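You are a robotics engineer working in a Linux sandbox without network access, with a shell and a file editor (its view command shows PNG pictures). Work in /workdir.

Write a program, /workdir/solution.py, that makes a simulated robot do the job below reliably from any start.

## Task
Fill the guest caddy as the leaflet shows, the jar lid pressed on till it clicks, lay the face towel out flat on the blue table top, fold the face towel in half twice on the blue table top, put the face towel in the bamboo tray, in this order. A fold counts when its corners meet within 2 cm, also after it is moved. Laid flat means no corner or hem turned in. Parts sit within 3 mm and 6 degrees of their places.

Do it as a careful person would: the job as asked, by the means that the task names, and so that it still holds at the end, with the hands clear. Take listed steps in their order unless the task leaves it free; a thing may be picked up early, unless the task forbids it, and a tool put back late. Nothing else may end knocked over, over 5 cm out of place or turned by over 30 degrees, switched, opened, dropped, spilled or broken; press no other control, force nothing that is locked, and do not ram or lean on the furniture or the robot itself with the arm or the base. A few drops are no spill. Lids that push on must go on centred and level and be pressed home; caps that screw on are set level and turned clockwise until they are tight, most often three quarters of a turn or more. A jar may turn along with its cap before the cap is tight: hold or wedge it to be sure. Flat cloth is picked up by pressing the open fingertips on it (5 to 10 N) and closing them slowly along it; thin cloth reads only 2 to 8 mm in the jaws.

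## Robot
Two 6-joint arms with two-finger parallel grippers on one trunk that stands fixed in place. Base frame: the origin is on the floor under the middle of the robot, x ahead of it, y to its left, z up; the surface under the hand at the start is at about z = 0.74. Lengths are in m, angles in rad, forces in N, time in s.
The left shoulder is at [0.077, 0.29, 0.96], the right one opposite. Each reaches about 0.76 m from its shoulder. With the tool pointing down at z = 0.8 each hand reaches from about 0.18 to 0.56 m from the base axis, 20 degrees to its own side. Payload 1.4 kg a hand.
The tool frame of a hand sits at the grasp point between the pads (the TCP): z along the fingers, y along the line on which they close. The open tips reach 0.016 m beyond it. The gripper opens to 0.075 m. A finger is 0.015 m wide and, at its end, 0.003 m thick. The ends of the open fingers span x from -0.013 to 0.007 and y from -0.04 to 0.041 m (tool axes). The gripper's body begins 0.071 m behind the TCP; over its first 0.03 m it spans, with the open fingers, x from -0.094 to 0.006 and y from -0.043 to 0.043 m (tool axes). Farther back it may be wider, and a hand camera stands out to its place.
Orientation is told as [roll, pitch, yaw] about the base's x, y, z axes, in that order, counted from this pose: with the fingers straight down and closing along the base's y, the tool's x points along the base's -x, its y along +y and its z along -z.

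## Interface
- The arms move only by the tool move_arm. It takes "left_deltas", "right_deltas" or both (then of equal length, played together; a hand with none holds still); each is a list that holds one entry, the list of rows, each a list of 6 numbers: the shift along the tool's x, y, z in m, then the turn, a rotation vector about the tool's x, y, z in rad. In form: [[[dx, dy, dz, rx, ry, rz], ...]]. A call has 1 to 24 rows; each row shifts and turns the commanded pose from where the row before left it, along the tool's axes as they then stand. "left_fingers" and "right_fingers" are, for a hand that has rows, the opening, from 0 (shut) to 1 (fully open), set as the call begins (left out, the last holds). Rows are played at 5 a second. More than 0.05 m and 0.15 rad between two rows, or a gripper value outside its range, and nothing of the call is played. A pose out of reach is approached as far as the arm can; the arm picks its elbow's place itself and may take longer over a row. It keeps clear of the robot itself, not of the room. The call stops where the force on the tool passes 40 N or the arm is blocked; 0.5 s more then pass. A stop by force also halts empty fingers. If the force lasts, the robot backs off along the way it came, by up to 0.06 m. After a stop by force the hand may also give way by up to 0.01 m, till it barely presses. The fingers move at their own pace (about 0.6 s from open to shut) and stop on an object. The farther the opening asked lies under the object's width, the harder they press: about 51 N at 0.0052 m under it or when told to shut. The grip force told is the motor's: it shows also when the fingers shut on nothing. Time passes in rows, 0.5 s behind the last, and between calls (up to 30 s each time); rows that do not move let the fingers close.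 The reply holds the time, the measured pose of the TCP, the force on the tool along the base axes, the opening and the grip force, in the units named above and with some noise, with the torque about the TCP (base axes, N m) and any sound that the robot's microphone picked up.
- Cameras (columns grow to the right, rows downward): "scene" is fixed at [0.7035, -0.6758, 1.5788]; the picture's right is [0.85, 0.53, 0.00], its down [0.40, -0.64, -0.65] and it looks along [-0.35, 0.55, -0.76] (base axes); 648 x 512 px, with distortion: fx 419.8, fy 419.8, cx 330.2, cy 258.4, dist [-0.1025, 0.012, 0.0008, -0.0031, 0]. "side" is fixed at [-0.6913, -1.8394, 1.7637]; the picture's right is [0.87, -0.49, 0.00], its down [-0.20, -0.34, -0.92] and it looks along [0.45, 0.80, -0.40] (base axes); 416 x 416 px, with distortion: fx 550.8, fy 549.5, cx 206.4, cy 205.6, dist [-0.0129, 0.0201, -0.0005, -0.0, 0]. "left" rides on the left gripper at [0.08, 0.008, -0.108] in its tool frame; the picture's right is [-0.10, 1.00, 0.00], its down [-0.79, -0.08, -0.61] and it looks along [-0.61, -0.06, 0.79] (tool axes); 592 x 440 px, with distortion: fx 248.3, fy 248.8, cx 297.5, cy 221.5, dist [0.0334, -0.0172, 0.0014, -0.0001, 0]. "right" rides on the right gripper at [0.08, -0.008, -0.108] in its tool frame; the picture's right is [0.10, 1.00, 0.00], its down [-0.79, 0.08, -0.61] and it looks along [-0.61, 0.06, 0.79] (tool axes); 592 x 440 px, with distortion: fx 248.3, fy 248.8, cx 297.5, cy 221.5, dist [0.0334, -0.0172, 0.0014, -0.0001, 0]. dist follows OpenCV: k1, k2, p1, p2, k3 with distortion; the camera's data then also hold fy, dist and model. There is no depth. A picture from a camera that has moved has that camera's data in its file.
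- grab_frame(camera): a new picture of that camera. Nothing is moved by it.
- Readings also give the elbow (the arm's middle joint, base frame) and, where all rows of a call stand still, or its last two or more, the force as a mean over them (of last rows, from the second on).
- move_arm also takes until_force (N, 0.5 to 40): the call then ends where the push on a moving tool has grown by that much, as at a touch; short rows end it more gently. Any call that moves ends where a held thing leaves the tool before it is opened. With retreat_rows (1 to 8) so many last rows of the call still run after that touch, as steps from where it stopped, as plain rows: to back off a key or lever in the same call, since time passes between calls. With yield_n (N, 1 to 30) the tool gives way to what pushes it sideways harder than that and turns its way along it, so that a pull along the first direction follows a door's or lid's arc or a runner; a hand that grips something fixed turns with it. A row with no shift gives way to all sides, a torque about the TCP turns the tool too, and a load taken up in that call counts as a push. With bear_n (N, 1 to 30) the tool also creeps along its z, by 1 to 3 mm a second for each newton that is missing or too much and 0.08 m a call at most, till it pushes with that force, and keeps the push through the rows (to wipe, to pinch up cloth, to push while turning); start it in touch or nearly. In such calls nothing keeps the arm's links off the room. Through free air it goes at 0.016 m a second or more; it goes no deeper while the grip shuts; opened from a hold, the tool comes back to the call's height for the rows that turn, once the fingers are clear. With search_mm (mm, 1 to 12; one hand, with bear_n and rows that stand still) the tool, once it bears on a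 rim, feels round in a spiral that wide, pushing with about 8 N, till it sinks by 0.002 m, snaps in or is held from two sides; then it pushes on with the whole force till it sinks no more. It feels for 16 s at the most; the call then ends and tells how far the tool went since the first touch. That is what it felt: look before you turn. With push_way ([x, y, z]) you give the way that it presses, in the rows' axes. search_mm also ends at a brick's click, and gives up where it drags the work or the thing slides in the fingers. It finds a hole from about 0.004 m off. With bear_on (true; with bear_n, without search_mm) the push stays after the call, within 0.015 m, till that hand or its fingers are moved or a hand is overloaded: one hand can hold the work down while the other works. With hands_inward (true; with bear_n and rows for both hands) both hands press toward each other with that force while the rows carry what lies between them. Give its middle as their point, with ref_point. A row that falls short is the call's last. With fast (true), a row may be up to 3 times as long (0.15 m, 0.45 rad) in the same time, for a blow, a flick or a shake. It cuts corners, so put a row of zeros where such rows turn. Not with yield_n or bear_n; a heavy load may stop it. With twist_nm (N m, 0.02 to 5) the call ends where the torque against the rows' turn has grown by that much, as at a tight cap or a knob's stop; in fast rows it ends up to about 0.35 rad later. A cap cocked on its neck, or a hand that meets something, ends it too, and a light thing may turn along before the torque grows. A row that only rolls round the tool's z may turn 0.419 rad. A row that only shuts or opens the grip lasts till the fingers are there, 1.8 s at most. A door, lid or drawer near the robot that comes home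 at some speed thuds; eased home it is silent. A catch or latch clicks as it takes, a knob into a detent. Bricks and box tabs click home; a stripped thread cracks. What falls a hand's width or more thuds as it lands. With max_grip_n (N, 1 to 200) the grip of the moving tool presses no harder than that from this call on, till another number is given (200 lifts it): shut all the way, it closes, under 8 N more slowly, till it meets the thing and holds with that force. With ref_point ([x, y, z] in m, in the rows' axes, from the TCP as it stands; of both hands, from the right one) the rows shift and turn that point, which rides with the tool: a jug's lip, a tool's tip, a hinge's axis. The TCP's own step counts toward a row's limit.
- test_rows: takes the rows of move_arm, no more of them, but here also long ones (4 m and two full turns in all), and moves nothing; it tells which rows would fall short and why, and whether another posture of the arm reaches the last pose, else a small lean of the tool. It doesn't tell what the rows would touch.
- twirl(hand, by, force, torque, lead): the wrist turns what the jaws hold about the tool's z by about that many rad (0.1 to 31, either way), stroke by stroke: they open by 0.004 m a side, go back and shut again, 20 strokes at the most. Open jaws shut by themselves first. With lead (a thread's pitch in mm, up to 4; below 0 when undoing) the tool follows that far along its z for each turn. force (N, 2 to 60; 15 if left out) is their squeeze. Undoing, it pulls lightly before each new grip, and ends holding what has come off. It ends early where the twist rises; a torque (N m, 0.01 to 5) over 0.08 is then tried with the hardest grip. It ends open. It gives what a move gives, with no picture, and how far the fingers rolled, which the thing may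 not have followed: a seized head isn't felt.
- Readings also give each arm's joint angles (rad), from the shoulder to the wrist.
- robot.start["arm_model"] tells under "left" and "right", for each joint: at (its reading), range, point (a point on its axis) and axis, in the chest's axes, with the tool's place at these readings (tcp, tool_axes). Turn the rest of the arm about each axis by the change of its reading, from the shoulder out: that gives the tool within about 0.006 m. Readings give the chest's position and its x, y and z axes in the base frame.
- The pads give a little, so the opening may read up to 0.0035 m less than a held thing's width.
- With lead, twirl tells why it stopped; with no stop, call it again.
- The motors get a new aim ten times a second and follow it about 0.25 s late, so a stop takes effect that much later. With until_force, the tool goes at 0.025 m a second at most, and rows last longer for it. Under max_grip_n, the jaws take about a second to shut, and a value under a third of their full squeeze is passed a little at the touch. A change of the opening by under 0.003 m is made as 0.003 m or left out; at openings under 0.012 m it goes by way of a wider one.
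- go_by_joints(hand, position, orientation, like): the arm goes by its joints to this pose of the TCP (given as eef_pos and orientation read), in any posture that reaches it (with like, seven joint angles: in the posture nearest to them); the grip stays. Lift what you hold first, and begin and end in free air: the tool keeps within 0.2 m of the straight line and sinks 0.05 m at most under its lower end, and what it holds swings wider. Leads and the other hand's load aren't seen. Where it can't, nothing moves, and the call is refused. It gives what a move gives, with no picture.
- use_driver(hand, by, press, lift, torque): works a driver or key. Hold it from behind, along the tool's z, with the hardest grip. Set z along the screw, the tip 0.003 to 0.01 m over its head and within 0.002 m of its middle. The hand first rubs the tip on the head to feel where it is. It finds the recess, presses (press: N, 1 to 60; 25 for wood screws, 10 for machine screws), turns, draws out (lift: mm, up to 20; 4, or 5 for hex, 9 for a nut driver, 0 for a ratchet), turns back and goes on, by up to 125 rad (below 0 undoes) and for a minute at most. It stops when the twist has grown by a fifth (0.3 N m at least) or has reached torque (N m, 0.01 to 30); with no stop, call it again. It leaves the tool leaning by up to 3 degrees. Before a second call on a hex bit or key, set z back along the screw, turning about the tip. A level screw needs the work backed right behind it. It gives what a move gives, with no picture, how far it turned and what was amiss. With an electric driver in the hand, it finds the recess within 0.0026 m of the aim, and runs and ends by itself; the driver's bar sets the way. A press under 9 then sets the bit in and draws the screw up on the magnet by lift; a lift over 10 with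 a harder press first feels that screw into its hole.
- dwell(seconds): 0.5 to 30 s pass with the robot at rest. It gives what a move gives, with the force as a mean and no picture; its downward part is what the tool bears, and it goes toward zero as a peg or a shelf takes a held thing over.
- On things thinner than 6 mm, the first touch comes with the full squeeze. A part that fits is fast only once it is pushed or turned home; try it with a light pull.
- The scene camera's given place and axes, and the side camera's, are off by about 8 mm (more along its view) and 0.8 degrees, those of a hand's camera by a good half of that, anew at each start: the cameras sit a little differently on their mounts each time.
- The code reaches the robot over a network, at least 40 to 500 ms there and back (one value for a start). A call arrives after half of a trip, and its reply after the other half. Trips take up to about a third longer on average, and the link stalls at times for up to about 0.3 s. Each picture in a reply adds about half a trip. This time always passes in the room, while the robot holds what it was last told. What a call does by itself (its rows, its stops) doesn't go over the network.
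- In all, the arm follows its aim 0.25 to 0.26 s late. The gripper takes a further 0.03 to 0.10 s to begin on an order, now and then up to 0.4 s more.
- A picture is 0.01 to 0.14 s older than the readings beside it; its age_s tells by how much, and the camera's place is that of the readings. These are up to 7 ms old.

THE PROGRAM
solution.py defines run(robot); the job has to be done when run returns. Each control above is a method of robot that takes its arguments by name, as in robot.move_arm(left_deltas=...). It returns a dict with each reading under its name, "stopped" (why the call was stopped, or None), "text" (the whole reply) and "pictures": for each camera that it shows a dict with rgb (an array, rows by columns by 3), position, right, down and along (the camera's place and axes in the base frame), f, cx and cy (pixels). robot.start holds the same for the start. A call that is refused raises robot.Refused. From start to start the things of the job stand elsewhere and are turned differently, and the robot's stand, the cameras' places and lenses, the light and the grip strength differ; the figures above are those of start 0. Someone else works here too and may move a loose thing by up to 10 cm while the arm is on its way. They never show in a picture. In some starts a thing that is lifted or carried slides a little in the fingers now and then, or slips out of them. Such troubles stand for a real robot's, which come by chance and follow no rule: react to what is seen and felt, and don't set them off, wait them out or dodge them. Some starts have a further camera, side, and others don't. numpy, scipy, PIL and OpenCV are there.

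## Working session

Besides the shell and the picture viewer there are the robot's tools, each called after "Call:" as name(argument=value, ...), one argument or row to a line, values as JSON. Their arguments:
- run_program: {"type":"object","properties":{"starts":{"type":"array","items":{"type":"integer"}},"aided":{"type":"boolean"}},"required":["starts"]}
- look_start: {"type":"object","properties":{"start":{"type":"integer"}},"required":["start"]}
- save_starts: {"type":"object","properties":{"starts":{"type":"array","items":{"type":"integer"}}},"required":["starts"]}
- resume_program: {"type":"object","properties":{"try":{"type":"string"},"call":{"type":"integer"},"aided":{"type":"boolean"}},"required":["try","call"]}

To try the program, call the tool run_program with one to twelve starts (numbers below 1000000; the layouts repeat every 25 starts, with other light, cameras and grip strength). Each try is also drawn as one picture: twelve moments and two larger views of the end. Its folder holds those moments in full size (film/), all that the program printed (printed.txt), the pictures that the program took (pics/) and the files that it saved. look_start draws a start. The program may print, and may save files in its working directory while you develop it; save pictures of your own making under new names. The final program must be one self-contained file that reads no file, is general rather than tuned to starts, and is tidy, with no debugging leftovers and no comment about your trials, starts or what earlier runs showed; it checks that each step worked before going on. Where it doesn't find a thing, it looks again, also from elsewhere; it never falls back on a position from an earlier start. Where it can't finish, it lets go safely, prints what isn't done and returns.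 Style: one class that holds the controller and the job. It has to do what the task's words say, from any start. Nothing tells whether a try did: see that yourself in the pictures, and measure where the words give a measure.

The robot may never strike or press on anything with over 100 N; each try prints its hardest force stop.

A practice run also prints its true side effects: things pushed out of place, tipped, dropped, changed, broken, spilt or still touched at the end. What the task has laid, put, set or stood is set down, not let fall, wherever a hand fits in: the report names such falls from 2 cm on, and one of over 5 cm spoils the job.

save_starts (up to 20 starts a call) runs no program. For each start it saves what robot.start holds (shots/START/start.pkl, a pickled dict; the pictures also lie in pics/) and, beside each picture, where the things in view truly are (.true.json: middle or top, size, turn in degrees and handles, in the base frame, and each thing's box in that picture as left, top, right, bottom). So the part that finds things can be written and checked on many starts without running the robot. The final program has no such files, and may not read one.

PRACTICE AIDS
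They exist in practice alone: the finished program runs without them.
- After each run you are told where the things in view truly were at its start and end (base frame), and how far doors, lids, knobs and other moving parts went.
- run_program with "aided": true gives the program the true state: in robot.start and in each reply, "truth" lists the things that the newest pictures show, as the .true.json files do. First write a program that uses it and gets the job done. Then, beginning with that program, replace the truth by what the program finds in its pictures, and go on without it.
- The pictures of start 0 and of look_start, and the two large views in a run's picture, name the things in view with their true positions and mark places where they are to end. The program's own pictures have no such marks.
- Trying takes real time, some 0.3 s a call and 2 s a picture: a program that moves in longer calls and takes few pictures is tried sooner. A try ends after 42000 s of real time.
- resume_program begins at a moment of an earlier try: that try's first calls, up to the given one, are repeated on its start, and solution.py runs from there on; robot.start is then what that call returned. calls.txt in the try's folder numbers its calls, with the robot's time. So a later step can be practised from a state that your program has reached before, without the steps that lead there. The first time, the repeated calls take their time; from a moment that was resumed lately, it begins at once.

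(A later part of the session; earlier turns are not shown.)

```bash
cd /workdir && python - <<'E'
s=open('dev/t_plan.py').read()
s=s.replace("if 'guest caddy' not in T or 'leaflet' not in T: return None,None","if 'guest caddy' not in T:\n        t=T['bamboo tray']['centre']; T['guest caddy']=dict(centre=[t[0]+.075,t[1]+.66],foot_top_z=[.74],yaw=-90)\n    c=T['guest caddy']['centre']; T.setdefault('leaflet',dict(centre=[c[0]+.19,c[1]-.06,.87],yaw=-90))")
s=s.replace("if J is None or not all(n in J.things for n in SEATS): print(s,'incomplete'); continue","")
s=s.replace("    for n in SEATS:\n","    for n in SEATS:\n        if n not in J.things: out.append(n+' ?'); J.things[n]=J.seat(n); continue\n")
s=s.replace("for s in range(25):","for s in [1,2,5,7,8,9,11,12,14,18,19,20,21,22,24]:")
open('dev/t_plan.py','w').write(s)
E
python dev/t_plan.py; python - <<'E'
import sys; sys.path.insert(0,'/workdir/dev')
from lib import *
for s in (18,17): print({NAMES[k]:(v['centre'][:2],v['yaw']) for k,v in layout(s).items() if k in NAMES})
E
```

```text
1 [0.53 0.19] di 0.15 -1.1 +0.0 10 14 | so 0.70 -0.4 +0.0  9  8 | ja 0.00 -0.1 -1.2 14 12 | li 0.30 -0.2 -0.2 14 14 | bo 0.30 -0.1 -0.2 14 14 | mu 0.00 +0.0 +1.2 14 12 4s
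2 [0.53 0.29] di 0.30 +1.0 +0.0 12 14 | so 0.15 -0.5 +0.0 13 14 | ja 0.00 +0.1 -1.0 14 12 | li 0.15 +0.3 +0.0 14 14 | bo 0.30 -0.4 -0.0 14 14 | mu 0.15 +0.2 +1.0 14 12 4s
5 [0.58 0.29] di 0.30 -0.1 +0.0  1 14 | soap NONE(0.59,0.51) | ja 0.30 -0.1 -0.8 14 12 | li 0.30 -0.3 +0.0 14 14 | bo 0.30 -0.2 -0.2 14 14 | mu 0.45 +0.2 -0.6 14 13 5s
7 [0.48 0.14] di 0.00 +1.2 -0.0 11 14 | so 0.00 +1.1 -0.0 12 14 | ja 0.00 -0.1 -0.9 14 12 | li 0.00 -0.9 -0.1 12 14 | bo 0.15 -0.2 -0.3 14 14 | mu 0.00 +0.0 -0.8 14 13 3s
8 [0.48 0.19] di 0.00 +0.8 -0.0 12 14 | so 0.30 +0.3 -0.0 13 14 | ja 0.00 -0.3 -1.0 14 12 | li 0.00 -0.4 -0.2 14 14 | bo 0.00 +0.2 +0.7 14 12 | mu 0.00 +0.0 -0.8 14 12 3s
9 [0.48 0.29] di 0.00 +0.7 +0.0 12 14 | so 0.00 -0.8 +0.0  6 14 | ja 0.00 -0.2 -0.9 13 12 | li 0.00 +0.3 +0.1  8 14 | bo 0.00 +0.1 -0.0 14 14 | mu 0.00 +0.2 +1.0 14 12 4s
11 [0.53 0.24] di 0.15 -0.9 -0.0 13 14 | so 0.15 -1.1 -0.0 11 14 | ja 0.00 +0.0 -1.1 14 12 | li 0.00 -1.2 +0.7 12 12 | bo 0.30 -0.2 -0.1 14 14 | mu 0.00 -0.2 -1.1 14 12 4s
12 [0.48 0.34] di 0.00 -0.5 +0.0 13 14 | soap NONE(0.26,0.30) | ja 0.00 +0.3 +1.0 14 12 | li 0.00 +0.2 +0.2 14 14 | bo 0.00 -0.6 -0.1 13 14 | mu 0.00 +0.1 +0.9 14 12 2s
14 [0.53 0.14] di 0.15 -0.1 -0.0 14 14 | so 0.15 +0.5 -0.0  7 14 | ja 0.15 -0.2 -0.9 14 13 | li 0.15 +0.0 -0.1 14 14 | bo 0.45 -0.5 -0.3 14 14 | mu 0.15 +0.1 -0.7 14 13 5s
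18 [0.43 0.19] di 0.00 -0.7 -0.0  1 14 | soap NONE(0.19,0.21) | ja 0.00 -0.3 -1.0 14 12 | li 0.00 -1.7 -0.0 11 14 | bo 0.00 -0.4 -0.3 14 14 | mu 0.00 +0.1 -0.6 14 12 3s
19 [0.58 0.14] di 0.45 -0.6 -0.0  1  6 | so 0.45 -1.5 -0.0 11 14 | ja 0.60 -0.3 -0.6  3 13 | li 0.30 +0.1 -0.0 14 14 | bo 0.60 -0.4 +0.1 14 13 | mu 0.30 -0.3 -0.7 14 13 7s
20 [0.43 0.29] di 0.15 +1.0 +0.0 11 14 | so -0.20 +0.2 +0.0  2 14 | ja 0.00 -0.1 -0.9 14 12 | li 0.00 +1.4 +0.1 12 14 | bo 0.00 -0.3 -0.1 14 14 | mu 0.00 +0.3 -0.8 14 12 2s
21 [0.53 0.34] di 0.00 -0.1 -0.0 13 14 | so 0.15 -1.1 -0.0 12 14 | ja 0.00 +0.5 +1.2 12 12 | li 0.15 +0.1 +0.2 13 14 | bo 0.15 -0.1 -0.1 14 14 | mu 0.30 +0.3 +0.9 14 13 4s
22 [0.58 0.19] di 0.30 -0.5 -0.0 13 14 | so 0.30 +0.6 -0.0  2 14 | ja 0.30 -0.2 -0.7 14 13 | li 0.30 -0.0 -0.1 14 14 | bo 0.45 -0.4 -0.2 14 14 | mu 0.30 +0.0 -0.6 14 13 5s
{'mug': ([0.337, 0.38], -12.0), 'jar': ([0.302, 0.181], 73.0), 'dish': ([0.267, -0.04], -130.0), 'bottle': ([0.365, -0.004], -22.0), 'soap': ([0.193, 0.207], 4.0), 'lid': ([0.263, 0.327], -3.0), 'caddy': ([0.43, 0.19], -90.0), 'tray': ([0.355, -0.47], -90.0), 'leaflet': ([0.689, 0.23], -82.0)}
{'mug': ([0.318, 0.429], 77.0), 'jar': ([0.219, 0.012], 111.0), 'dish': ([0.4, 0.019], 29.0), 'bottle': ([0.276, 0.306], 39.0), 'soap': ([0.273, 0.158], -150.0), 'lid': ([0.206, 0.251], 155.0), 'caddy': ([0.43, 0.24], -90.0), 'leaflet': ([0.617, 0.293], -96.0), 'tray': ([0.355, -0.42], -90.0)}Traceback (most recent call last):
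  File "/workdir/dev/t_plan.py", line 15, in <module>
    J,T=true_job(s)
        ~~~~~~~~^^^
  File "/workdir/dev/t_plan.py", line 5, in true_job
    t=T['bamboo tray']['centre']; T['guest caddy']=dict(centre=[t[0]+.075,t[1]+.66],foot_top_z=[.74],yaw=-90)
      ~^^^^^^^^^^^^^^^
KeyError: 'bamboo tray'
```

```bash
cd /workdir && cat > dev/t_plan2.py <<'E'
from t_plan import *
for s,n in ((5,'soap'),(12,'soap'),(18,'soap'),(19,'dish'),(17,'lid'),(5,'dish'),(18,'dish'),(20,'soap'),(22,'soap')):
    J,T=true_job(s); th=J.things[n]
    for m in SEATS:
        if m==n: break
        J.things[m]=J.seat(m)
    print(s,n,th.p[:2],'yaw %.1f'%heading(th.axes[:,0]),{k:tuple(v.p[:2].round(2).tolist()) for k,v in J.things.items() if k!=n and norm(v.p-th.p)<.16})
    names=['stand','trunk','leaflet']+[k for k in J.things if k!=n]
    for turn,w in ((0,HOLDS[n].width),(np.pi/2,.056 if n=='soap' else .046))[:1+(n!='dish')]:
      for fl in (0,np.pi):
        yaw=wrap(heading(th.axes[:,0])+turn+fl); o=[]
        for pitch in (-.6,-.4,-.2,0,.15,.3,.45,.6):
            P=J.hold_pose(n,th,yaw,pitch); g=np.min([gaps(hand_points(*raised(P,h),min(.075,w+.024)),J.solids(n)) for h in (0,.02,.04)],0)
            o.append('%4s%3.0f%s'%(names[g.argmin()][:4],g.min()*1000,'+' if J.reaches('left',P,raised(P,.04)) else '-'))
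        print('   yaw %+.1f'%yaw,' '.join(o))
E
cd dev && python t_plan2.py
```

```text
5 soap [0.59 0.51] yaw 2.2 {'mug': (0.5, 0.47)}
   yaw +2.2  mug  6-  mug  5-  mug  5-  mug  5-  mug  5-  mug  5-  mug  6- leaf -1-
   yaw -1.0 leaf -6- leaf  4-  mug 12-  mug  7-  mug  5-  mug  5-  mug  5-  mug  5-
   yaw -2.5  mug-22-  mug-22-  mug-18-  mug  2-  mug 12-  mug 23-  mug 36- leaf 47-
   yaw +0.6 leaf 43- leaf 45- leaf 48-  mug 37-  mug 20-  mug  4-  mug  7+  mug  2+
12 soap [0.26 0.3 ] yaw -0.8 {'mug': (0.35, 0.34), 'bottle': (0.35, 0.25)}
   yaw -0.8 bott-14+ bott-14+ bott-13+ bott -2+ stan -7+ stan-24+ stan-33+ stan-39+
   yaw +2.4 stan-31+ stan-25+ stan-18- stan -9- stan  0-  mug  0-  mug -2-  mug -2-
   yaw +0.8  mug-24+  mug-24+  mug-20+  mug -9+ stan -7+ stan-21+ stan-30+ stan-35+
   yaw -2.3 stan-32+ stan-29+ stan-22- stan-13- stan -4- stan  5-  mug 13-  jar  0-
18 soap [0.19 0.21] yaw 1.6 {'jar': (0.3, 0.18), 'lid': (0.26, 0.33)}
   yaw +1.6 stan-35+ stan-35+ stan-35+ stan-34- stan-32- stan-31- stan-30- stan-29-
   yaw -1.5 stan-26+ stan-26+ stan-27+ stan-28+ stan-29+ stan-30+ stan-30+ stan-31+
   yaw -3.1 stan-49- stan-49- stan-50- stan-43- stan-31- stan-22- stan-11- stan  0-
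   yaw +0.1  jar-19+  jar -9+  jar  3+ stan -8+ stan-25+ stan-43+ stan-50- stan-50-
19 dish [0.46 0.02] yaw -0.6 {'mug': (0.39, 0.11), 'jar': (0.5, -0.1), 'bottle': (0.43, -0.08)}
   yaw -0.6  jar-14-  jar-10- bott  7- bott  7- bott  7+ bott  7+  mug  2+  mug  6+
   yaw +2.6  mug-24-  mug-23-  mug-13-  mug  5- bott  8- bott  7- bott  7- bott  7-
17 lid [0.21 0.25] yaw -2.0 {'bottle': (0.28, 0.31)}
   yaw -2.0 stan-47+ stan-48+ stan-50+ stan-50+ stan-39+ stan-34+ stan-29+ stan-23-
   yaw +1.1 bott-13+ bott-12+ bott-12+ stan-17+ stan-25+ stan-35+ stan-41+ stan-45+
   yaw -0.4 bott -6+ bott -7+ bott -6+ stan-15- stan-32- stan-50- stan-50- stan-50-
   yaw +2.7 stan-49- stan-48- stan-50- stan-50- stan-38- stan-29- stan-18- stan -9-
5 dish [0.47 0.06] yaw 3.0 {'bottle': (0.42, 0.14)}
   yaw +3.0 bott-13- bott-13- bott-13- bott-11- bott -5- bott -1- bott  6- bott 15-
   yaw -0.1 bott 38- bott 37- bott 35- bott 23+ bott 12+ bott  1+ bott -8+ bott-13+
18 dish [ 0.27 -0.04] yaw -0.7 {'bottle': (0.36, -0.0)}
   yaw -0.7 bott  2- bott  2- bott  2+ bott  2+ stan -2+ stan-21+ stan-30+ stan-36+
   yaw +2.4 stan-26- stan-22- stan-15- stan -5- stan  4- bott 11- bott  5- bott  2-
20 soap [0.23 0.34] yaw -3.0 {'jar': (0.3, 0.27), 'lid': (0.27, 0.46)}
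   yaw -3.0 stan-46- stan-48- stan-37- stan-22- stan-10- stan  4-  jar  8-  jar  2-
   yaw +0.2  jar -6+  jar -1+  jar  2+ stan -8+ stan-25+ stan-43- stan-50- stan-50-
   yaw -1.4  jar-19+  jar-16+  jar -5+ stan  7+ stan  5+ stan  3+ stan  1+ stan -0-
   yaw +1.7 stan-12+ stan-11+ stan-10+ stan -7+ stan -5+ stan -3+ stan -0+ stan  3+
22 soap [0.45 0.3 ] yaw 0.6 {'mug': (0.51, 0.4), 'jar': (0.46, 0.23), 'lid': (0.36, 0.3)}
   yaw +0.6  mug-25-  mug-25-  mug-18+  mug  1+  jar  6+  jar  3+  jar -1+  jar -6+
   yaw -2.5  jar -5-  jar -3-  jar  0-  jar  3-  jar  3-  mug  5-  mug  7-  mug  8-
   yaw +2.2  mug  1+  mug  1+  mug  1-  mug  1-  mug  1-  mug  3-  mug 10-  jar  6-
   yaw -1.0  jar-15-  jar-14+  jar -5+  jar  3+  jar 10+  mug  4+  mug  1+  mug  1+
```

```bash
cd /workdir && cat > dev/t_self2.py <<'E'
from lib import *
import re
for r in ('010_start6','010_start15'):
    D=run_log(r); J=GuestCaddyJob(Fake(D['start']))
    T=[(p['right'],'short' in t,re.search(r'short by ([0-9.]+)',t)) for p,t in pickle.load(open(f'runs/{r}/tests.pkl','rb')) if len(p)==1]
    T=[t for t in T if own_gap(J.arms['right'],reach(J.arms['right'],*t[0])[0])>0.01]
    bad=np.array([t[1] for t in T]); print(r,len(T),bad.sum())
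    n1=len(block((-0.094, 0.007), (-0.046, 0.046), (-0.1, -0.06)))+len(block((-0.076, -0.012), (-0.032, 0.032), (-0.22, -0.1), 0.03)); n2=len(HAND_BODY)
    for cam in (1,0):
        PTS=[hand_points(*t[0],OPENING) for t in T]
        if not cam: PTS=[np.vstack([p[:n1],p[n2:]]) for p in PTS]
        res=[]
        for x in np.arange(0.12,0.2,0.005):
          for z0 in (0.7,0.78,0.82):
            for z1 in (0.84,0.86,0.88,0.9):
                g=np.array([((p[:,0]<x)&(p[:,2]>z0)&(p[:,2]<z1)&(np.abs(p[:,1])<.46)).any() for p in PTS])
                res.append((int((g!=bad).sum()),int((~g&bad).sum()),round(float(x),3),z0,z1))
        print(' cam',cam,sorted(res)[:5])
    PTS=[hand_points(*t[0],OPENING) for t in T]; g=np.array([gaps(p,[STAND])[0] for p in PTS])
    for i in np.argsort(g):
        if (g[i]<0.0 and not bad[i]) or (bad[i] and g[i]>-.015):
            p=PTS[i]; k=np.argmin([gaps(q[None],[STAND])[0] for q in p]); print('  ',bad[i],'%.3f'%g[i],p[k].round(3).tolist(),'cam' if n1<=k<n2 else 'body' if k<n1 else 'finger',T[i][2] and T[i][2][1])
E
python dev/t_self2.py
```

```text
010_start6 199 21
 cam 1 [(5, 1, 0.165, 0.7, 0.84), (5, 1, 0.165, 0.78, 0.84), (5, 3, 0.155, 0.7, 0.86), (6, 1, 0.16, 0.7, 0.86), (6, 1, 0.16, 0.78, 0.86)]
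 cam 0 [(9, 8, 0.16, 0.82, 0.86), (9, 8, 0.165, 0.7, 0.84), (9, 8, 0.165, 0.78, 0.84), (9, 8, 0.165, 0.82, 0.84), (9, 9, 0.155, 0.7, 0.86)]
   False -0.028 [0.098, -0.431, 0.842] cam None
   False -0.013 [0.105, -0.445, 0.857] cam None
   True -0.010 [0.145, -0.101, 0.854] finger 0.019
   True -0.010 [0.144, -0.072, 0.86] finger 0.018
   True -0.010 [0.038, -0.116, 0.86] cam 0.021
   True -0.009 [0.146, -0.234, 0.832] finger 0.016
   True -0.007 [0.148, 0.086, 0.843] finger 0.018
   True -0.006 [0.149, 0.009, 0.855] finger 0.024
   False -0.005 [0.149, -0.064, 0.865] cam None
   False -0.004 [0.151, -0.001, 0.866] finger None
   False -0.002 [0.153, -0.04, 0.866] cam None
   False -0.001 [0.151, -0.123, 0.869] finger None
   True -0.001 [0.15, -0.312, 0.869] finger 0.006
   True -0.000 [0.15, -0.352, 0.87] finger 0.003
   False -0.000 [0.155, 0.031, 0.867] finger None
   True 0.000 [0.155, 0.118, 0.781] cam 0.036
   True 0.001 [0.156, -0.243, 0.802] cam 0.012
   True 0.060 [0.129, -0.396, 0.93] finger 0.003
010_start15 211 26
 cam 1 [(6, 1, 0.17, 0.7, 0.84), (6, 1, 0.17, 0.78, 0.84), (6, 1, 0.17, 0.82, 0.84), (6, 2, 0.165, 0.7, 0.84), (6, 2, 0.165, 0.78, 0.84)]
 cam 0 [(9, 8, 0.155, 0.7, 0.86), (9, 8, 0.155, 0.7, 0.88), (9, 8, 0.155, 0.78, 0.86), (9, 8, 0.155, 0.78, 0.88), (9, 8, 0.155, 0.82, 0.86)]
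   False -0.017 [0.117, -0.176, 0.853] cam None
   False -0.015 [0.14, -0.109, 0.848] cam None
   True -0.014 [0.141, -0.237, 0.846] finger 0.017
   True -0.013 [0.142, -0.249, 0.856] finger 0.021
   False -0.012 [0.139, -0.338, 0.858] cam None
   True -0.010 [0.142, -0.051, 0.86] finger 0.018
   True -0.010 [0.095, -0.42, 0.86] cam 0.003
   False -0.008 [0.145, 0.024, 0.862] cam None
   False -0.008 [0.147, -0.01, 0.857] cam None
   False -0.008 [0.124, -0.114, 0.862] cam None
   True -0.008 [0.147, -0.304, 0.818] finger 0.015
   True -0.007 [0.144, -0.297, 0.863] finger 0.012
   False -0.007 [0.148, -0.449, 0.856] finger None
   False -0.007 [0.13, -0.453, 0.859] cam None
   True -0.006 [0.146, -0.435, 0.864] finger 0.004
   False -0.006 [0.149, -0.336, 0.859] cam None
   False -0.005 [0.15, -0.288, 0.865] cam None
   False -0.005 [0.15, 0.024, 0.852] cam None
   False -0.004 [0.151, -0.351, 0.866] cam None
   True -0.003 [0.152, -0.318, 0.832] finger 0.005
   True -0.003 [0.152, -0.229, 0.839] cam 0.006
   False -0.003 [0.078, -0.155, 0.867] cam None
   False -0.002 [0.097, -0.027, 0.868] cam None
```

```bash
cd /workdir && cat > dev/t_self3.py <<'E'
from lib import *
import re
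n1=len(block((-0.094, 0.007), (-0.046, 0.046), (-0.1, -0.06)))+len(block((-0.076, -0.012), (-0.032, 0.032), (-0.22, -0.1), 0.03)); n2=len(HAND_BODY)
out=[]
for r in ('010_start6','010_start15'):
    D=run_log(r); J=GuestCaddyJob(Fake(D['start'])); arm=J.arms['right']
    T=[(p['right'],'short' in t,re.search(r'short by ([0-9.]+)',t)) for p,t in pickle.load(open(f'runs/{r}/tests.pkl','rb')) if len(p)==1]
    for P,bad,m in T:
        p=hand_points(*P,OPENING); rest=np.vstack([p[:n1],p[n2:]]); g=gaps(rest,[STAND])[0]
        j=forward(arm,reach(arm,*P)[0])[2]; up=resampled(np.vstack([j[0]-.05*UP,j[:3]]),.005,closed=False)[0]
        c=(P[0]+P[1]@[0.08,-0.008,-0.108])[None]
        if g>0.003 and cdist(rest,up).min()>.055: out.append((min(gaps(c,[STAND])[0],cdist(c,up).min()-.04),gaps(c,[STAND])[0],cdist(c,up).min(),bad,float(m[1]) if m else 0,*c[0],gaps(j[3:],[STAND])[0]))
out=np.array(sorted(out)); np.set_printoptions(precision=3); print(out[:32,1:]); print(out[32:][out[32:,3]>0,1:])
E
python dev/t_self3.py
```

```text
[[-0.029  0.2    1.     0.033  0.105 -0.107  0.841  0.071]
 [-0.015  0.172  1.     0.047  0.14  -0.16   0.814  0.075]
 [-0.012  0.168  1.     0.014  0.096 -0.136  0.858  0.092]
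 [ 0.076  0.028  1.     0.051  0.101 -0.314  0.946  0.137]
 [-0.011  0.09   1.     0.021  0.11  -0.374  0.859  0.085]
 [-0.011  0.115  1.     0.012  0.144 -0.377  0.855  0.108]
 [ 0.112  0.031  1.     0.049  0.094 -0.306  0.982  0.179]
 [ 0.041  0.035  1.     0.071  0.095 -0.302  0.911  0.136]
 [-0.003  0.165  0.     0.     0.112 -0.457  0.86   0.083]
 [ 0.001  0.306  1.     0.03   0.156 -0.007  0.85   0.107]
 [ 0.129  0.042  1.     0.035  0.092 -0.306  0.999  0.232]
 [ 0.005  0.156  0.     0.     0.114 -0.154  0.875  0.109]
 [ 0.006  0.155  0.     0.     0.116 -0.445  0.876  0.096]
 [ 0.006  0.221  0.     0.     0.14  -0.092  0.876  0.113]
 [ 0.008  0.275  1.     0.041  0.163 -0.048  0.836  0.107]
 [ 0.01   0.109  1.     0.003  0.105 -0.399  0.88   0.102]
 [ 0.01   0.169  0.     0.     0.098 -0.135  0.88   0.075]
 [ 0.011  0.311  1.     0.039  0.166 -0.01   0.833  0.113]
 [ 0.012  0.142  1.     0.049  0.167 -0.232  0.806  0.091]
 [ 0.012  0.15   1.     0.027  0.167 -0.398  0.833  0.118]
 [ 0.014  0.332  1.     0.078  0.169  0.003  0.792  0.095]
 [ 0.017  0.286  0.     0.     0.116 -0.01   0.887  0.104]
 [ 0.019  0.303  1.     0.024  0.174 -0.014  0.848  0.122]
 [ 0.169  0.059  0.     0.     0.103 -0.259  1.039  0.173]
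 [ 0.085  0.059  1.     0.013  0.138 -0.298  0.955  0.13 ]
 [ 0.02   0.115  0.     0.     0.172 -0.325  0.879  0.145]
 [ 0.168  0.062  0.     0.     0.093 -0.341  1.038  0.209]
 [ 0.097  0.063  0.     0.     0.088 -0.366  0.967  0.151]
 [ 0.025  0.252  0.     0.     0.068 -0.038  0.895  0.111]
 [ 0.026  0.257  0.     0.     0.181 -0.035  0.869  0.133]
 [ 0.027  0.128  0.     0.     0.182 -0.34   0.872  0.146]
 [ 0.027  0.298  0.     0.     0.182  0.004  0.859  0.147]]
[[ 0.032  0.156  1.     0.006  0.187 -0.212  0.847  0.143]
 [ 0.032  0.141  1.     0.012  0.187 -0.281  0.814  0.127]
 [ 0.034  0.39   1.     0.036  0.189  0.12   0.785  0.098]
 [ 0.036  0.08   1.     0.018  0.14  -0.32   0.906  0.146]]
```

```bash
cd /workdir && sed -i 's/(0.155, 0.46, 0.1))/(0.156, 0.46, 0.097))/' src/37_body.py && cat > dev/spy.py <<'E'

TRUE_NAME = dict(dish='soap dish', soap='guest soap', jar='balm jar', lid='jar lid', bottle='lotion bottle', mug='tooth mug', caddy='guest caddy', tray='bamboo tray')
def mm(v): return np.round(np.asarray(v) * 1000, 1).tolist()
def true_of(J, name):
    t = next((t for t in J.robot.truth or [] if t['name'] == TRUE_NAME[name] and 'centre' in t), None)
    return t and (np.array([*t['centre'][:2], t['foot_top_z'][0]]), np.radians(t['yaw'] + 90), t['tilt'])
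def versus(J, name):
    t, th = true_of(J, name), J.things.get(name)
    if not t or not th: return f'{name} none'
    per = SHAPES[name].period
    return f"{name} {mm(th.p - t[0])}" + (' %.1fdeg' % np.degrees(wrap(heading(th.axes[:, 0]) - t[1], min(per, np.pi))) if per else '')
def in_seat(J, name):
    t, c = true_of(J, name), true_of(J, 'caddy')
    if not t or not c: return 'no truth'
    return f"true rel seat {mm((t[0] - c[0]) @ yawed(c[1]) - [0, SEATS[name][0], SEATS[name][1]])} yaw {np.degrees(wrap(t[1] - c[1], np.pi)):.0f} tilt {t[2]}"
def spy(name, say):
    if not hasattr(GuestCaddyJob, name): return
    f = getattr(GuestCaddyJob, name)
    def g(self, *a, **k):
        try: r = f(self, *a, **k)
        except Trouble as e:
            if not getattr(e, 'told', 0): log('TROUBLE in', name, e); e.told = 1
            raise
        try: s = say(self, r, *a, **k)
        except Exception as e: s = 'spy error %r' % e
        if s is not None: log(name, s)
        return r
    setattr(GuestCaddyJob, name, g)
def short(r): return r and {k: np.round(v, 3).tolist() for k, v in vars(r).items() if isinstance(v, (float, int, np.floating))}
spy('find', lambda J, r, names, *a, **k: [versus(J, n) for n in J.things] + [J.table_front, [v.landmarks for v in r]])
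spy('see_part', lambda J, r, views, n, *a: f'{n} ' + ('%.2f' % J.things[n].score if r else 'NOT FOUND'))
spy('fit_part', lambda J, r, v, n: f'{versus(J, n)} share {r.share:.2f} n {r.count} {v.landmarks}')
spy('plan_hold', lambda J, r, n, *a, **k: f'{n} {short(r)}')
spy('see_held', lambda J, r, v, n: f'{n} twist {mm(r.twist[:3] @ v.tool)} {mm(r.twist[3:] @ v.tool)} share {r.share:.2f} n {r.count} {v.landmarks} est rel seat {mm((r.p - J.seat(n).p) @ J.seat(n).axes)} {in_seat(J, n)}')
spy('settle', lambda J, r, h, pose, *a, **k: f'err {mm(J.pose(h)[0] - pose[0])} ' + ''.join(in_seat(J, n) for n in J.held))
spy('grip', lambda J, r, o, *a, **k: [(J.reading[h + '_opening'], J.reading[h + '_finger_force']) for h in o])
spy('go', lambda J, r, h, *p, **k: f"press {k['press']} err {mm(J.pose(h)[0] - p[-1][0])} F {J.force(h)} " + ''.join(in_seat(J, n) for n in J.held) if k.get('press') else None)
spy('play', lambda J, r, aims, *a, **k: 'SEARCH ' + ''.join(in_seat(J, n) for n in J.held) if 'search_mm' in k else None)
spy('travel', lambda J, r, *a, **k: None)
spy('pick', lambda J, r, n, *a, **k: None)
spy('insert', lambda J, r, n, *a, **k: f'DONE {n} {in_seat(J, n)} {versus(J, "caddy")}')
E
cat > dev/x5.py <<'E'
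def main(robot):
    J = GuestCaddyJob(robot)
    J.find(['caddy', 'tray', *SEATS], HANDS)
    J.park('right')
    J.fill_caddy()
    J.park('left'); robot.grab_frame(camera='scene')
    print([n + ' ' + in_seat(J, n)[14:] for n in SEATS])
run = tapped(main)
E
python - <<'E'
s=open('/workdir/src/65_parts.py').read()
s=s.replace("push_way=list(-self.pose(hand)[1][2]))","push_way=(-self.pose(hand)[1][2]).tolist())")
open('/workdir/src/65_parts.py','w').write(s)
E
dev/build.sh dev/spy.py dev/x5.py && cat > dev/sim.py <<'E'
# dry run of solution.py on a kinematic fake to catch crashes before the first picture-dependent step
import sys; sys.path.insert(0,'/workdir/dev')
from t_plan import *
J,T=true_job(int(sys.argv[1]))
class Kin:
    Refused=RuntimeError
    def __init__(s,J): s.J=J; s.n=0; s.rows=0
    def move_arm(s,**k):
        r=dict(s.J.reading); s.n+=1
        for h in HANDS:
            p,a=s.J.read_pose(h); q=s.J.angles(h); rows=k.get(h+'_deltas',[[]])[0]
            for row in rows: p,a=p+a@row[:3],a@rot(row[3:]); q=inverse(s.J.arms[h],p,a,q)[0]
            r[h+'_eef_pos']=p; r[h+'_orientation']=Rotation.from_matrix(a@DOWN).as_euler('xyz'); r[h+'_joint angles']=np.insert(q,2,0)
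            if h+'_fingers' in k: r[h+'_opening']=k[h+'_fingers']*.075
        s.rows+=max(len(k.get(h+'_deltas',[[]])[0]) for h in HANDS); r['stopped']=None
        return r
J.robot=Kin(J); J.look=lambda h:Record(hand=h); J.place_camera=lambda v:0
if __name__=='__main__':
    t0=time.time(); J.survey(HANDS); print(J.robot.n,J.robot.rows,time.time()-t0); J.park('right')
    for n in SEATS:
        P=J.plan_hold(n,J.seat(n)); pose=J.hold_pose(n,J.things[n],P.yaw,P.pitch); J.travel({'left':raised(pose,HOLDS[n].rise)},.075)
        th=J.things[n]; J.held[n]=Record(hand='left',p=(th.p-pose[0])@pose[1],axes=pose[1].T@yawed(P.yaw))
        J.travel({'left':raised(J.carry_pose(n,J.seat(n),P.put_yaw),.03)}); del J.held[n]; J.things[n]=J.seat(n)
        print(n,J.robot.n,J.robot.rows,round(time.time()-t0,1))
E
python dev/sim.py 13
```

```text
1447 solution.py
4 48 0.9256529808044434
dish 7 81 1.8
soap 9 101 2.6
jar 11 117 3.8
lid 13 136 5.2
bottle 15 153 6.4
mug 17 177 8.0
```

Call:
run_program(
  starts=[4,6,13,21],
  aided=true,
)

```text
start 4: the program ran to its end; ended at 208 s after 160 calls; force stops 0; side effects: none; picture: runs/011_start4/film.png
truly, at the start (base frame, m): tooth mug middle [0.366, 0.548, 0.782], turned -108.0 degrees; balm jar middle [0.291, 0.512, 0.767], turned 6.0 degrees; soap dish middle [0.352, 0.281, 0.753], turned -96.0 degrees; lotion bottle middle [0.353, 0.168, 0.784], turned -121.0 degrees; guest soap middle [0.292, 0.38, 0.751], turned 144.0 degrees; jar lid middle [0.277, 0.073, 0.747], turned -48.0 degrees; face towel middle [0.434, -0.043, 0.761], its own corners [[0.498, 0.061, 0.743], [0.475, -0.089, 0.743], [0.473, -0.144, 0.746], [0.316, 0.031, 0.749]], 33% lying open; blue table top top [0.58, 0.03,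 0.74], turned -90.0 degrees; bamboo tray top [0.405, -0.32, 0.745], turned -90.0 degrees; guest caddy middle [0.48, 0.34, 0.751], turned -90.0 degrees; bamboo tray middle [0.405, -0.32, 0.751], turned -90.0 degrees; leaflet middle [0.664, 0.311, 0.873], turned -88.0 degrees
truly, at the end (base frame, m): tooth mug middle [0.479, 0.433, 0.79], turned -71.0 degrees; balm jar middle [0.479, 0.373, 0.775], turned -72.0 degrees; soap dish middle [0.479, 0.31, 0.761], turned -89.0 degrees; lotion bottle middle [0.479, 0.246, 0.792], turned -116.0 degrees; guest soap middle [0.479, 0.31, 0.775], turned 90.0 degrees; jar lid middle [0.479, 0.373, 0.802], turned 9.0 degrees; face towel middle [0.434, -0.043, 0.761], its own corners [[0.498, 0.061, 0.743], [0.475, -0.089, 0.743], [0.473, -0.144, 0.746], [0.316, 0.031, 0.749]], 33% lying open; blue table top top [0.58, 0.03, 0.74], turned -90.0 degrees; bamboo tray top [0.405, -0.32, 0.745], turned -90.0 degrees; bamboo tray middle [0.405, -0.32, 0.751], turned -90.0 degrees; guest caddy middle [0.48, 0.34, 0.751], turned -90.0 degrees; leaflet middle [0.664, 0.311, 0.873], turned -88.0 degrees
['dish [-1.0, 1.5, 0.0] yaw 1 tilt 0', 'soap [-1.0, 1.5, 2.0] yaw 0 tilt 0', 'jar [-1.0, -0.5, 0.0] yaw 18 tilt 0', 'lid [-1.0, -0.5, 4.0] yaw -81 tilt 0', 'bottle [-1.0, 0.5, 0.0] yaw -26 tilt 0', 'mug [-1.0, -0.5, 0.0] yaw 19 tilt 0']

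start 6: the program ran to its end; ended at 233 s after 149 calls; force stops 0; side effects: none; picture: runs/011_start6/film.png
truly, at the start (base frame, m): tooth mug middle [0.426, 0.554, 0.782], turned 162.0 degrees; balm jar middle [0.328, 0.45, 0.767], turned 18.0 degrees; soap dish middle [0.294, 0.345, 0.753], turned 9.0 degrees; lotion bottle middle [0.255, 0.212, 0.784], turned -48.0 degrees; guest soap middle [0.258, 0.562, 0.751], turned 3.0 degrees; jar lid middle [0.385, 0.342, 0.747], turned -173.0 degrees; face towel middle [0.525, -0.006, 0.761], its own corners [[0.555, 0.11, 0.743], [0.57, -0.038, 0.743], [0.578, -0.097, 0.748], [0.406, 0.057, 0.749]], 33% lying open; blue table top top [0.58, 0.03, 0.74], turned -90.0 degrees; bamboo tray top [0.405, -0.32, 0.745], turned -90.0 degrees; bamboo tray middle [0.405, -0.32, 0.751], turned -90.0 degrees; guest caddy middle [0.48, 0.34, 0.751], turned -90.0 degrees
truly, at the end (base frame, m): tooth mug middle [0.479, 0.433, 0.79], turned -143.0 degrees; balm jar middle [0.48, 0.374, 0.775], turned 70.0 degrees; soap dish middle [0.479, 0.308, 0.761], turned -90.0 degrees; lotion bottle middle [0.479, 0.245, 0.792], turned -43.0 degrees; guest soap middle [0.476, 0.308, 0.775], turned -90.0 degrees; jar lid middle [0.48, 0.374, 0.802], turned -170.0 degrees; face towel middle [0.525, -0.006, 0.761], its own corners [[0.555, 0.11, 0.743], [0.57, -0.038, 0.743], [0.578, -0.097, 0.748], [0.406, 0.057, 0.749]], 33% lying open; bamboo tray top [0.405, -0.32, 0.745], turned -90.0 degrees; bamboo tray middle [0.405, -0.32, 0.751], turned -90.0 degrees; guest caddy middle [0.48, 0.34, 0.751], turned -90.0 degrees; leaflet middle [0.671, 0.308, 0.873], turned -93.0 degrees
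['dish [-1.0, -0.5, 0.0] yaw 0 tilt 0', 'soap [-4.0, -0.5, 2.0] yaw 0 tilt 0', 'jar [0.0, 0.5, 0.0] yaw -20 tilt 0', 'lid [0.0, 0.5, 4.0] yaw -80 tilt 0', 'bottle [-1.0, -0.5, 0.0] yaw 47 tilt 0', 'mug [-1.0, -0.5, 0.0] yaw -53 tilt 0']

start 13: the program ran to its end; ended at 292 s after 170 calls; force stops 0; side effects: none; picture: runs/011_start13/film.png
truly, at the start (base frame, m): tooth mug middle [0.324, 0.387, 0.782], turned 64.0 degrees; balm jar middle [0.423, 0.213, 0.767], turned 89.0 degrees; soap dish middle [0.433, 0.011, 0.753], turned 79.0 degrees; lotion bottle middle [0.351, 0.266, 0.784], turned -51.0 degrees; guest soap middle [0.356, 0.103, 0.751], turned -124.0 degrees; jar lid middle [0.433, 0.373, 0.747], turned -72.0 degrees; face towel middle [0.496, -0.106, 0.761], its own corners [[0.577, -0.013, 0.743], [0.526, -0.155, 0.743], [0.507, -0.21, 0.746], [0.392, -0.011, 0.754]], 33% lying open; blue table top top [0.63, -0.07, 0.74], turned -90.0 degrees; bamboo tray top [0.455, -0.42, 0.745], turned -90.0 degrees; guest caddy middle [0.53, 0.24, 0.751], turned -90.0 degrees; bamboo tray middle [0.455, -0.42, 0.751], turned -90.0 degrees; leaflet middle [0.721, 0.12, 0.873], turned -90.0 degrees
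truly, at the end (base frame, m): tooth mug middle [0.324, 0.387, 0.782], turned 64.0 degrees; balm jar middle [0.529, 0.273, 0.775], turned 30.0 degrees; soap dish middle [0.531, 0.209, 0.761], turned 90.0 degrees; lotion bottle middle [0.529, 0.145, 0.81], turned -55.0 degrees; guest soap middle [0.53, 0.209, 0.775], turned -90.0 degrees; jar lid middle [0.529, 0.273, 0.802], turned -33.0 degrees; face towel middle [0.505, 0.006, 0.753], its own corners [[0.595, -0.001, 0.743], [0.534, -0.141, 0.743], [0.321, -0.024, 0.744], [0.504, 0.186, 0.792]], 69% lying open; blue table top top [0.63, -0.07, 0.74], turned -90.0 degrees; bamboo tray top [0.455, -0.42, 0.745], turned -90.0 degrees; guest caddy middle [0.53, 0.24, 0.751], turned -90.0 degrees; bamboo tray middle [0.455, -0.42, 0.751], turned -90.0 degrees
Traceback (most recent call last):
  File "solution.py", line 1394, in run
    main(tap)
    ~~~~^^^^^
  File "solution.py", line 1444, in main
    J.fill_caddy()
    ~~~~~~~~~~~~^^
  File "solution.py", line 1359, in fill_caddy
    self.insert(name, self.pick(name, self.seat(name)).put_yaw)
                      ~~~~~~~~~^^^^^^^^^^^^^^^^^^^^^^^
  File "solution.py", line 1418, in g
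    try: r = f(self, *a, **k)
             ~^^^^^^^^^^^^^^^
  File "solution.py", line 1290, in pick
    raise Trouble(f"the {name} does not stay put")
<run_path>.Trouble: the mug does not stay put

start 21: the program ran to its end; ended at 189 s after 158 calls; force stops 0; side effects: none; picture: runs/011_start21/film.png
truly, at the start (base frame, m): tooth mug middle [0.511, 0.531, 0.782], turned 90.0 degrees; balm jar middle [0.339, 0.154, 0.767], turned 143.0 degrees; soap dish middle [0.304, 0.44, 0.753], turned -97.0 degrees; lotion bottle middle [0.411, 0.192, 0.784], turned 170.0 degrees; guest soap middle [0.421, 0.358, 0.751], turned 25.0 degrees; jar lid middle [0.389, 0.559, 0.747], turned 138.0 degrees; face towel middle [0.568, -0.045, 0.761], its own corners [[0.639, 0.046, 0.743], [0.598, -0.09, 0.742], [0.585, -0.15, 0.747], [0.461, 0.056, 0.749]], 34% lying open; bamboo tray top [0.455, -0.32, 0.745], turned -90.0 degrees; guest caddy middle [0.53, 0.34, 0.751], turned -90.0 degrees; bamboo tray middle [0.455, -0.32, 0.751], turned -90.0 degrees
truly, at the end (base frame, m): tooth mug middle [0.529, 0.434, 0.79], turned 135.0 degrees; balm jar middle [0.529, 0.374, 0.775], turned 161.0 degrees; soap dish middle [0.529, 0.309, 0.761], turned -90.0 degrees; lotion bottle middle [0.529, 0.246, 0.792], turned -156.0 degrees; guest soap middle [0.528, 0.309, 0.775], turned 89.0 degrees; jar lid middle [0.529, 0.374, 0.802], turned 93.0 degrees; face towel middle [0.568, -0.045, 0.761], its own corners [[0.639, 0.046, 0.743], [0.598, -0.09, 0.742], [0.585, -0.15, 0.747], [0.461, 0.056, 0.749]], 34% lying open; bamboo tray top [0.455, -0.32, 0.745], turned -90.0 degrees; bamboo tray middle [0.455, -0.32, 0.751], turned -90.0 degrees;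 guest caddy middle [0.53, 0.34, 0.751], turned -90.0 degrees
['dish [-1.0, 0.5, 0.0] yaw 0 tilt 0', 'soap [-2.0, 0.5, 2.0] yaw -1 tilt 0', 'jar [-1.0, 0.5, 0.0] yaw 71 tilt 0', 'lid [-1.0, 0.5, 4.0] yaw 3 tilt 0', 'bottle [-1.0, 0.5, 0.0] yaw -66 tilt 0', 'mug [-1.0, 0.5, 0.0] yaw 45 tilt 0']
```

```bash
cd /workdir && cut -c1-210 runs/011_start6/log.txt | sed 's/true rel seat/T/g; s/est rel seat/E/g; s/, / /g' | head -90
```

```text
[12 17] see_part dish 0.79
[12 17] see_part soap 0.91
[12 17] see_part jar 0.85
[12 17] see_part lid 0.81
[12 17] see_part bottle 0.69
[12 17] see_part mug 0.83
[12 17] find ['caddy [3.0 -0.4 0.0] -0.1deg' 'tray [-4.5 -5.7 0.0] -0.5deg' 'dish [0.5 10.0 0.0] 0.5deg' 'soap [0.9 1.5 0.0] 0.1deg' 'jar [4.1 -1.7 0.0]' 'lid [4.6 -0.3 0.0]' 'bottle [0.9 -2.
[13 22] plan_hold dish {'pitch': 0.0 'yaw': -1.404 'put_yaw': -0.001 'take': 0.011 'put': 0.014}
[15 26] see_part dish 0.90
[15 26] fit_part dish [3.5 -7.0 0.0] -1.1deg share 0.59 n 44 ['caddy']
[15 26] plan_hold dish {'pitch': 0.0 'yaw': 1.709 'put_yaw': -0.001 'take': 0.01 'put': 0.014}
[18 33] see_part dish 0.91
[18 33] fit_part dish [4.1 -1.7 0.0] -0.4deg share 0.87 n 111 ['caddy']
[20 36] settle err [-0.6 -0.4 0.2] 
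[21 36] fit_part dish [3.9 -1.0 0.0] -0.3deg share 0.90 n 94 []
[22 39] grip [(0.0517 21.6)]
[25 44] see_held dish twist [-0.4 41.9 9.7] [-1.0 -0.1 5.0] share 0.63 n 67 ['caddy'] E [0.4 -0.6 18.5] T [-2.0 -0.5 19.0] yaw 0 tilt 1
[28 48] settle err [-0.9 0.1 0.1] T [-5.0 -1.5 21.0] yaw 0 tilt 3
[29 48] see_held dish twist [5.0 -38.9 -2.7] [1.4 -0.2 -0.3] share 0.98 n 106 ['caddy'] E [-3.4 -2.0 22.1] T [-5.0 -1.5 21.0] yaw 0 tilt 3
[30 49] settle err [0.3 0.3 -1.1] T [1.0 -0.5 21.0] yaw 0 tilt 2
[31 52] go press 4.0 err [-0.1 0.3 -1.5] F [-0.1 -0.3  5.2] T [-1.0 0.5 0.0] yaw 0 tilt 0
[34 54] grip [(0.0615 0.0)]
[36 56] insert DONE dish T [-1.0 0.5 0.0] yaw 0 tilt 0 caddy [1.5 -5.5 0.0] -0.6deg
[36 56] plan_hold soap {'pitch': 0.0 'yaw': 1.624 'put_yaw': -0.011 'take': 0.012 'put': 0.014}
[38 61] see_part soap 0.92
[38 61] fit_part soap [2.7 1.1 0.0] -0.7deg share 0.93 n 100 []
[39 63] settle err [-0.8 -0.9 2.1] 
[40 63] fit_part soap [3.7 0.5 0.0] -0.8deg share 0.84 n 88 []
[41 66] grip [(0.0364 21.7)]
[44 72] see_held soap twist [-3.0 -35.4 5.7] [-1.5 -0.1 -2.1] share 0.87 n 27 ['caddy'] E [0.4 -1.7 30.3] T [-2.0 -0.5 30.0] yaw 0 tilt 3
[45 73] settle err [-0.7 0.4 -1.2] T [-2.0 -0.5 19.0] yaw 0 tilt 1
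[46 73] see_held soap twist [0.7 1.7 -2.9] [0.8 -0.1 0.4] share 1.00 n 23 ['caddy'] E [-0.3 -1.3 18.2] T [-2.0 -0.5 19.0] yaw 0 tilt 1
[47 74] settle err [0.0 -0.4 -1.4] T [-1.0 -0.5 19.0] yaw 0 tilt 1
[48 77] go press 4.0 err [-1.6 0.0 -0.1] F [-0.7  0.5  5.8] T [-4.0 -0.5 2.0] yaw 0 tilt 1
[51 80] grip [(0.0473 0.1)]
[53 81] insert DONE soap T [-4.0 -0.5 2.0] yaw 0 tilt 0 caddy [1.2 -6.1 0.0] -0.6deg
[53 81] plan_hold jar {'pitch': 0.0 'yaw': 0.299 'put_yaw': 1.159 'take': 0.014 'put': 0.012}
[55 84] see_part jar 0.76
[55 84] fit_part jar [0.3 -4.9 0.0] share 0.78 n 69 ['caddy']
[56 86] settle err [-1.2 -0.8 2.6] 
[57 86] fit_part jar [0.7 -5.4 0.0] share 0.78 n 86 ['caddy']
[58 90] grip [(0.0428 22.5)]
[61 94] see_held jar twist [-3.5 8.3 0.7] [-1.9 -0.2 -1.3] share 0.51 n 38 [] E [1.9 0.8 28.0] T [1.0 2.5 29.0] yaw -23 tilt 0
[65 98] settle err [0.4 0.6 1.3] T [0.0 1.5 24.0] yaw -22 tilt 1
[66 98] see_held jar twist [-1.9 -4.1 0.5] [-0.0 -0.0 -0.1] share 0.40 n 30 [] E [1.0 1.3 23.3] T [0.0 1.5 24.0] yaw -22 tilt 1
[67 99] settle err [0.0 -0.1 0.8] T [-1.0 1.5 23.0] yaw -22 tilt 1
[68 102] go press 4.0 err [-2.5 0.6 11.3] F [-1.8  0.  10.9] T [-4.0 0.5 13.0] yaw -22 tilt 1
[70 119] STOP stopped in row 2 (left hand): it sank and bears again or is held from two sides; the commanded pose is now the measured one
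[70 119] play SEARCH T [-2.0 0.5 0.0] yaw -22 tilt 2
[73 122] grip [(0.0537 0.0)]
[75 124] insert DONE jar T [-1.0 0.5 0.0] yaw -22 tilt 0 caddy [0.8 -6.7 0.0] -0.8deg
[75 124] plan_hold lid {'pitch': 0.15 'yaw': 0.127 'put_yaw': 0.158 'take': 0.014 'put': 0.014}
[77 128] see_part lid 0.85
[77 128] fit_part lid [1.5 -5.9 0.0] share 0.64 n 56 ['caddy']
[79 131] settle err [-1.4 -0.8 -1.9] 
[80 131] fit_part lid [1.4 -6.3 0.0] share 0.51 n 39 []
[81 134] grip [(0.0445 21.6)]
[84 137] see_held lid twist [1.1 -6.3 -1.4] [0.3 0.0 1.5] share 0.93 n 26 ['caddy'] E [-1.3 -2.9 25.2] T [-3.0 -2.5 27.0] yaw -82 tilt 1
[88 141] settle err [0.9 0.4 -1.3] T [0.0 -0.5 20.0] yaw -81 tilt 0
[89 141] see_held lid twist [0.6 -17.5 -0.3] [-0.3 -0.2 0.5] share 0.94 n 30 ['caddy'] E [1.5 -0.3 17.8] T [0.0 0.5 20.0] yaw -81 tilt 0
[90 143] settle err [0.7 0.2 0.1] T [0.0 0.5 22.0] yaw -81 tilt 1
[91 145] go press 4.0 err [0.1 -0.3 1.5] F [2.1 0.5 8.5] T [-1.0 0.5 5.0] yaw -82 tilt 1
[93 147] go press 12.0 err [-0.4 0.1 -1.7] F [ 0.3  0.4 13.2] T [-1.0 0.5 4.0] yaw -82 tilt 0
[94 149] go press 22.0 err [-0.7 0.4 -2.5] F [-2.  -1.8 23.5] T [-1.0 0.5 4.0] yaw -82 tilt 0
[95 151] go press 32.0 err [-8.8 -3.2 -32.8] F [ 4.3  1.1 19.7] T [-1.0 0.5 4.0] yaw -82 tilt 0
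[97 154] grip [(0.0561 0.0)]
[99 155] insert DONE lid T [-1.0 0.5 4.0] yaw -82 tilt 0 caddy [0.7 -6.9 0.0] -0.6deg
[99 155] plan_hold bottle {'pitch': 0.0 'yaw': -0.229 'put_yaw': -0.145 'take': 0.014 'put': 0.014}
[101 158] see_part bottle 0.73
[101 158] fit_part bottle [-0.3 -4.3 0.0] share 0.72 n 65 ['caddy' 'tray']
[103 162] settle err [-1.6 0.1 -1.1] 
[104 162] fit_part bottle [-0.5 -5.2 0.0] share 0.58 n 74 []
[105 165] grip [(0.0303 21.6)]
[108 169] see_held bottle twist [-8.7 -8.5 -0.1] [-0.2 -0.1 0.2] share 0.36 n 23 ['caddy'] E [-0.3 -1.9 27.2] T [-1.0 -1.5 28.0] yaw 47 tilt 1
[109 171] settle err [-0.1 -0.1 -1.7] T [-2.0 -0.5 20.0] yaw 47 tilt 1
[110 171] see_held bottle twist [-8.8 -3.8 0.0] [-0.1 -0.1 0.3] share 0.36 n 24 ['caddy'] E [-1.2 -0.7 19.6] T [-2.0 -0.5 20.0] yaw 47 tilt 1
[114 175] settle err [1.9 0.1 0.1] T [1.0 -0.5 22.0] yaw 47 tilt 0
[115 177] go press 4.0 err [-0.1 -1.5 -0.9] F [1.8 0.4 5.6] T [-1.0 -0.5 0.0] yaw 47 tilt 0
[118 180] grip [(0.0422 0.1)]
[120 182] insert DONE bottle T [-1.0 -0.5 0.0] yaw 47 tilt 0 caddy [0.4 -5.7 0.0] -0.4deg
[120 182] plan_hold mug {'pitch': 0.0 'yaw': 0.0 'put_yaw': 0.895 'take': 0.013 'put': 0.013}
[122 186] see_part mug 0.60
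[122 186] fit_part mug [3.2 -4.7 0.0] share 0.73 n 95 ['caddy']
[125 190] settle err [-0.4 -0.3 -4.4] 
[126 190] fit_part mug [2.9 -5.2 0.0] share 0.75 n 123 []
[127 193] grip [(0.0513 22.4)]
[130 197] see_held mug twist [-2.9 -19.9 0.4] [-1.2 0.6 -0.9] share 0.59 n 66 [] E [-1.3 -1.5 25.8] T [-4.0 -2.5 25.0] yaw -56 tilt 2
[134 201] settle err [-0.7 -0.6 -3.8] T [-2.0 -3.5 17.0] yaw -56 tilt 2
[135 201] see_held mug twist [-1.8 -4.8 -1.2] [-0.2 0.1 -0.1] share 0.52 n 58 [] E [-0.9 -0.1 17.9] T [-2.0 -3.5 17.0] yaw -56 tilt 2
[139 206] settle err [-1.1 -0.2 -1.7] T [-3.0 -3.5 18.0] yaw -56 tilt 2
```

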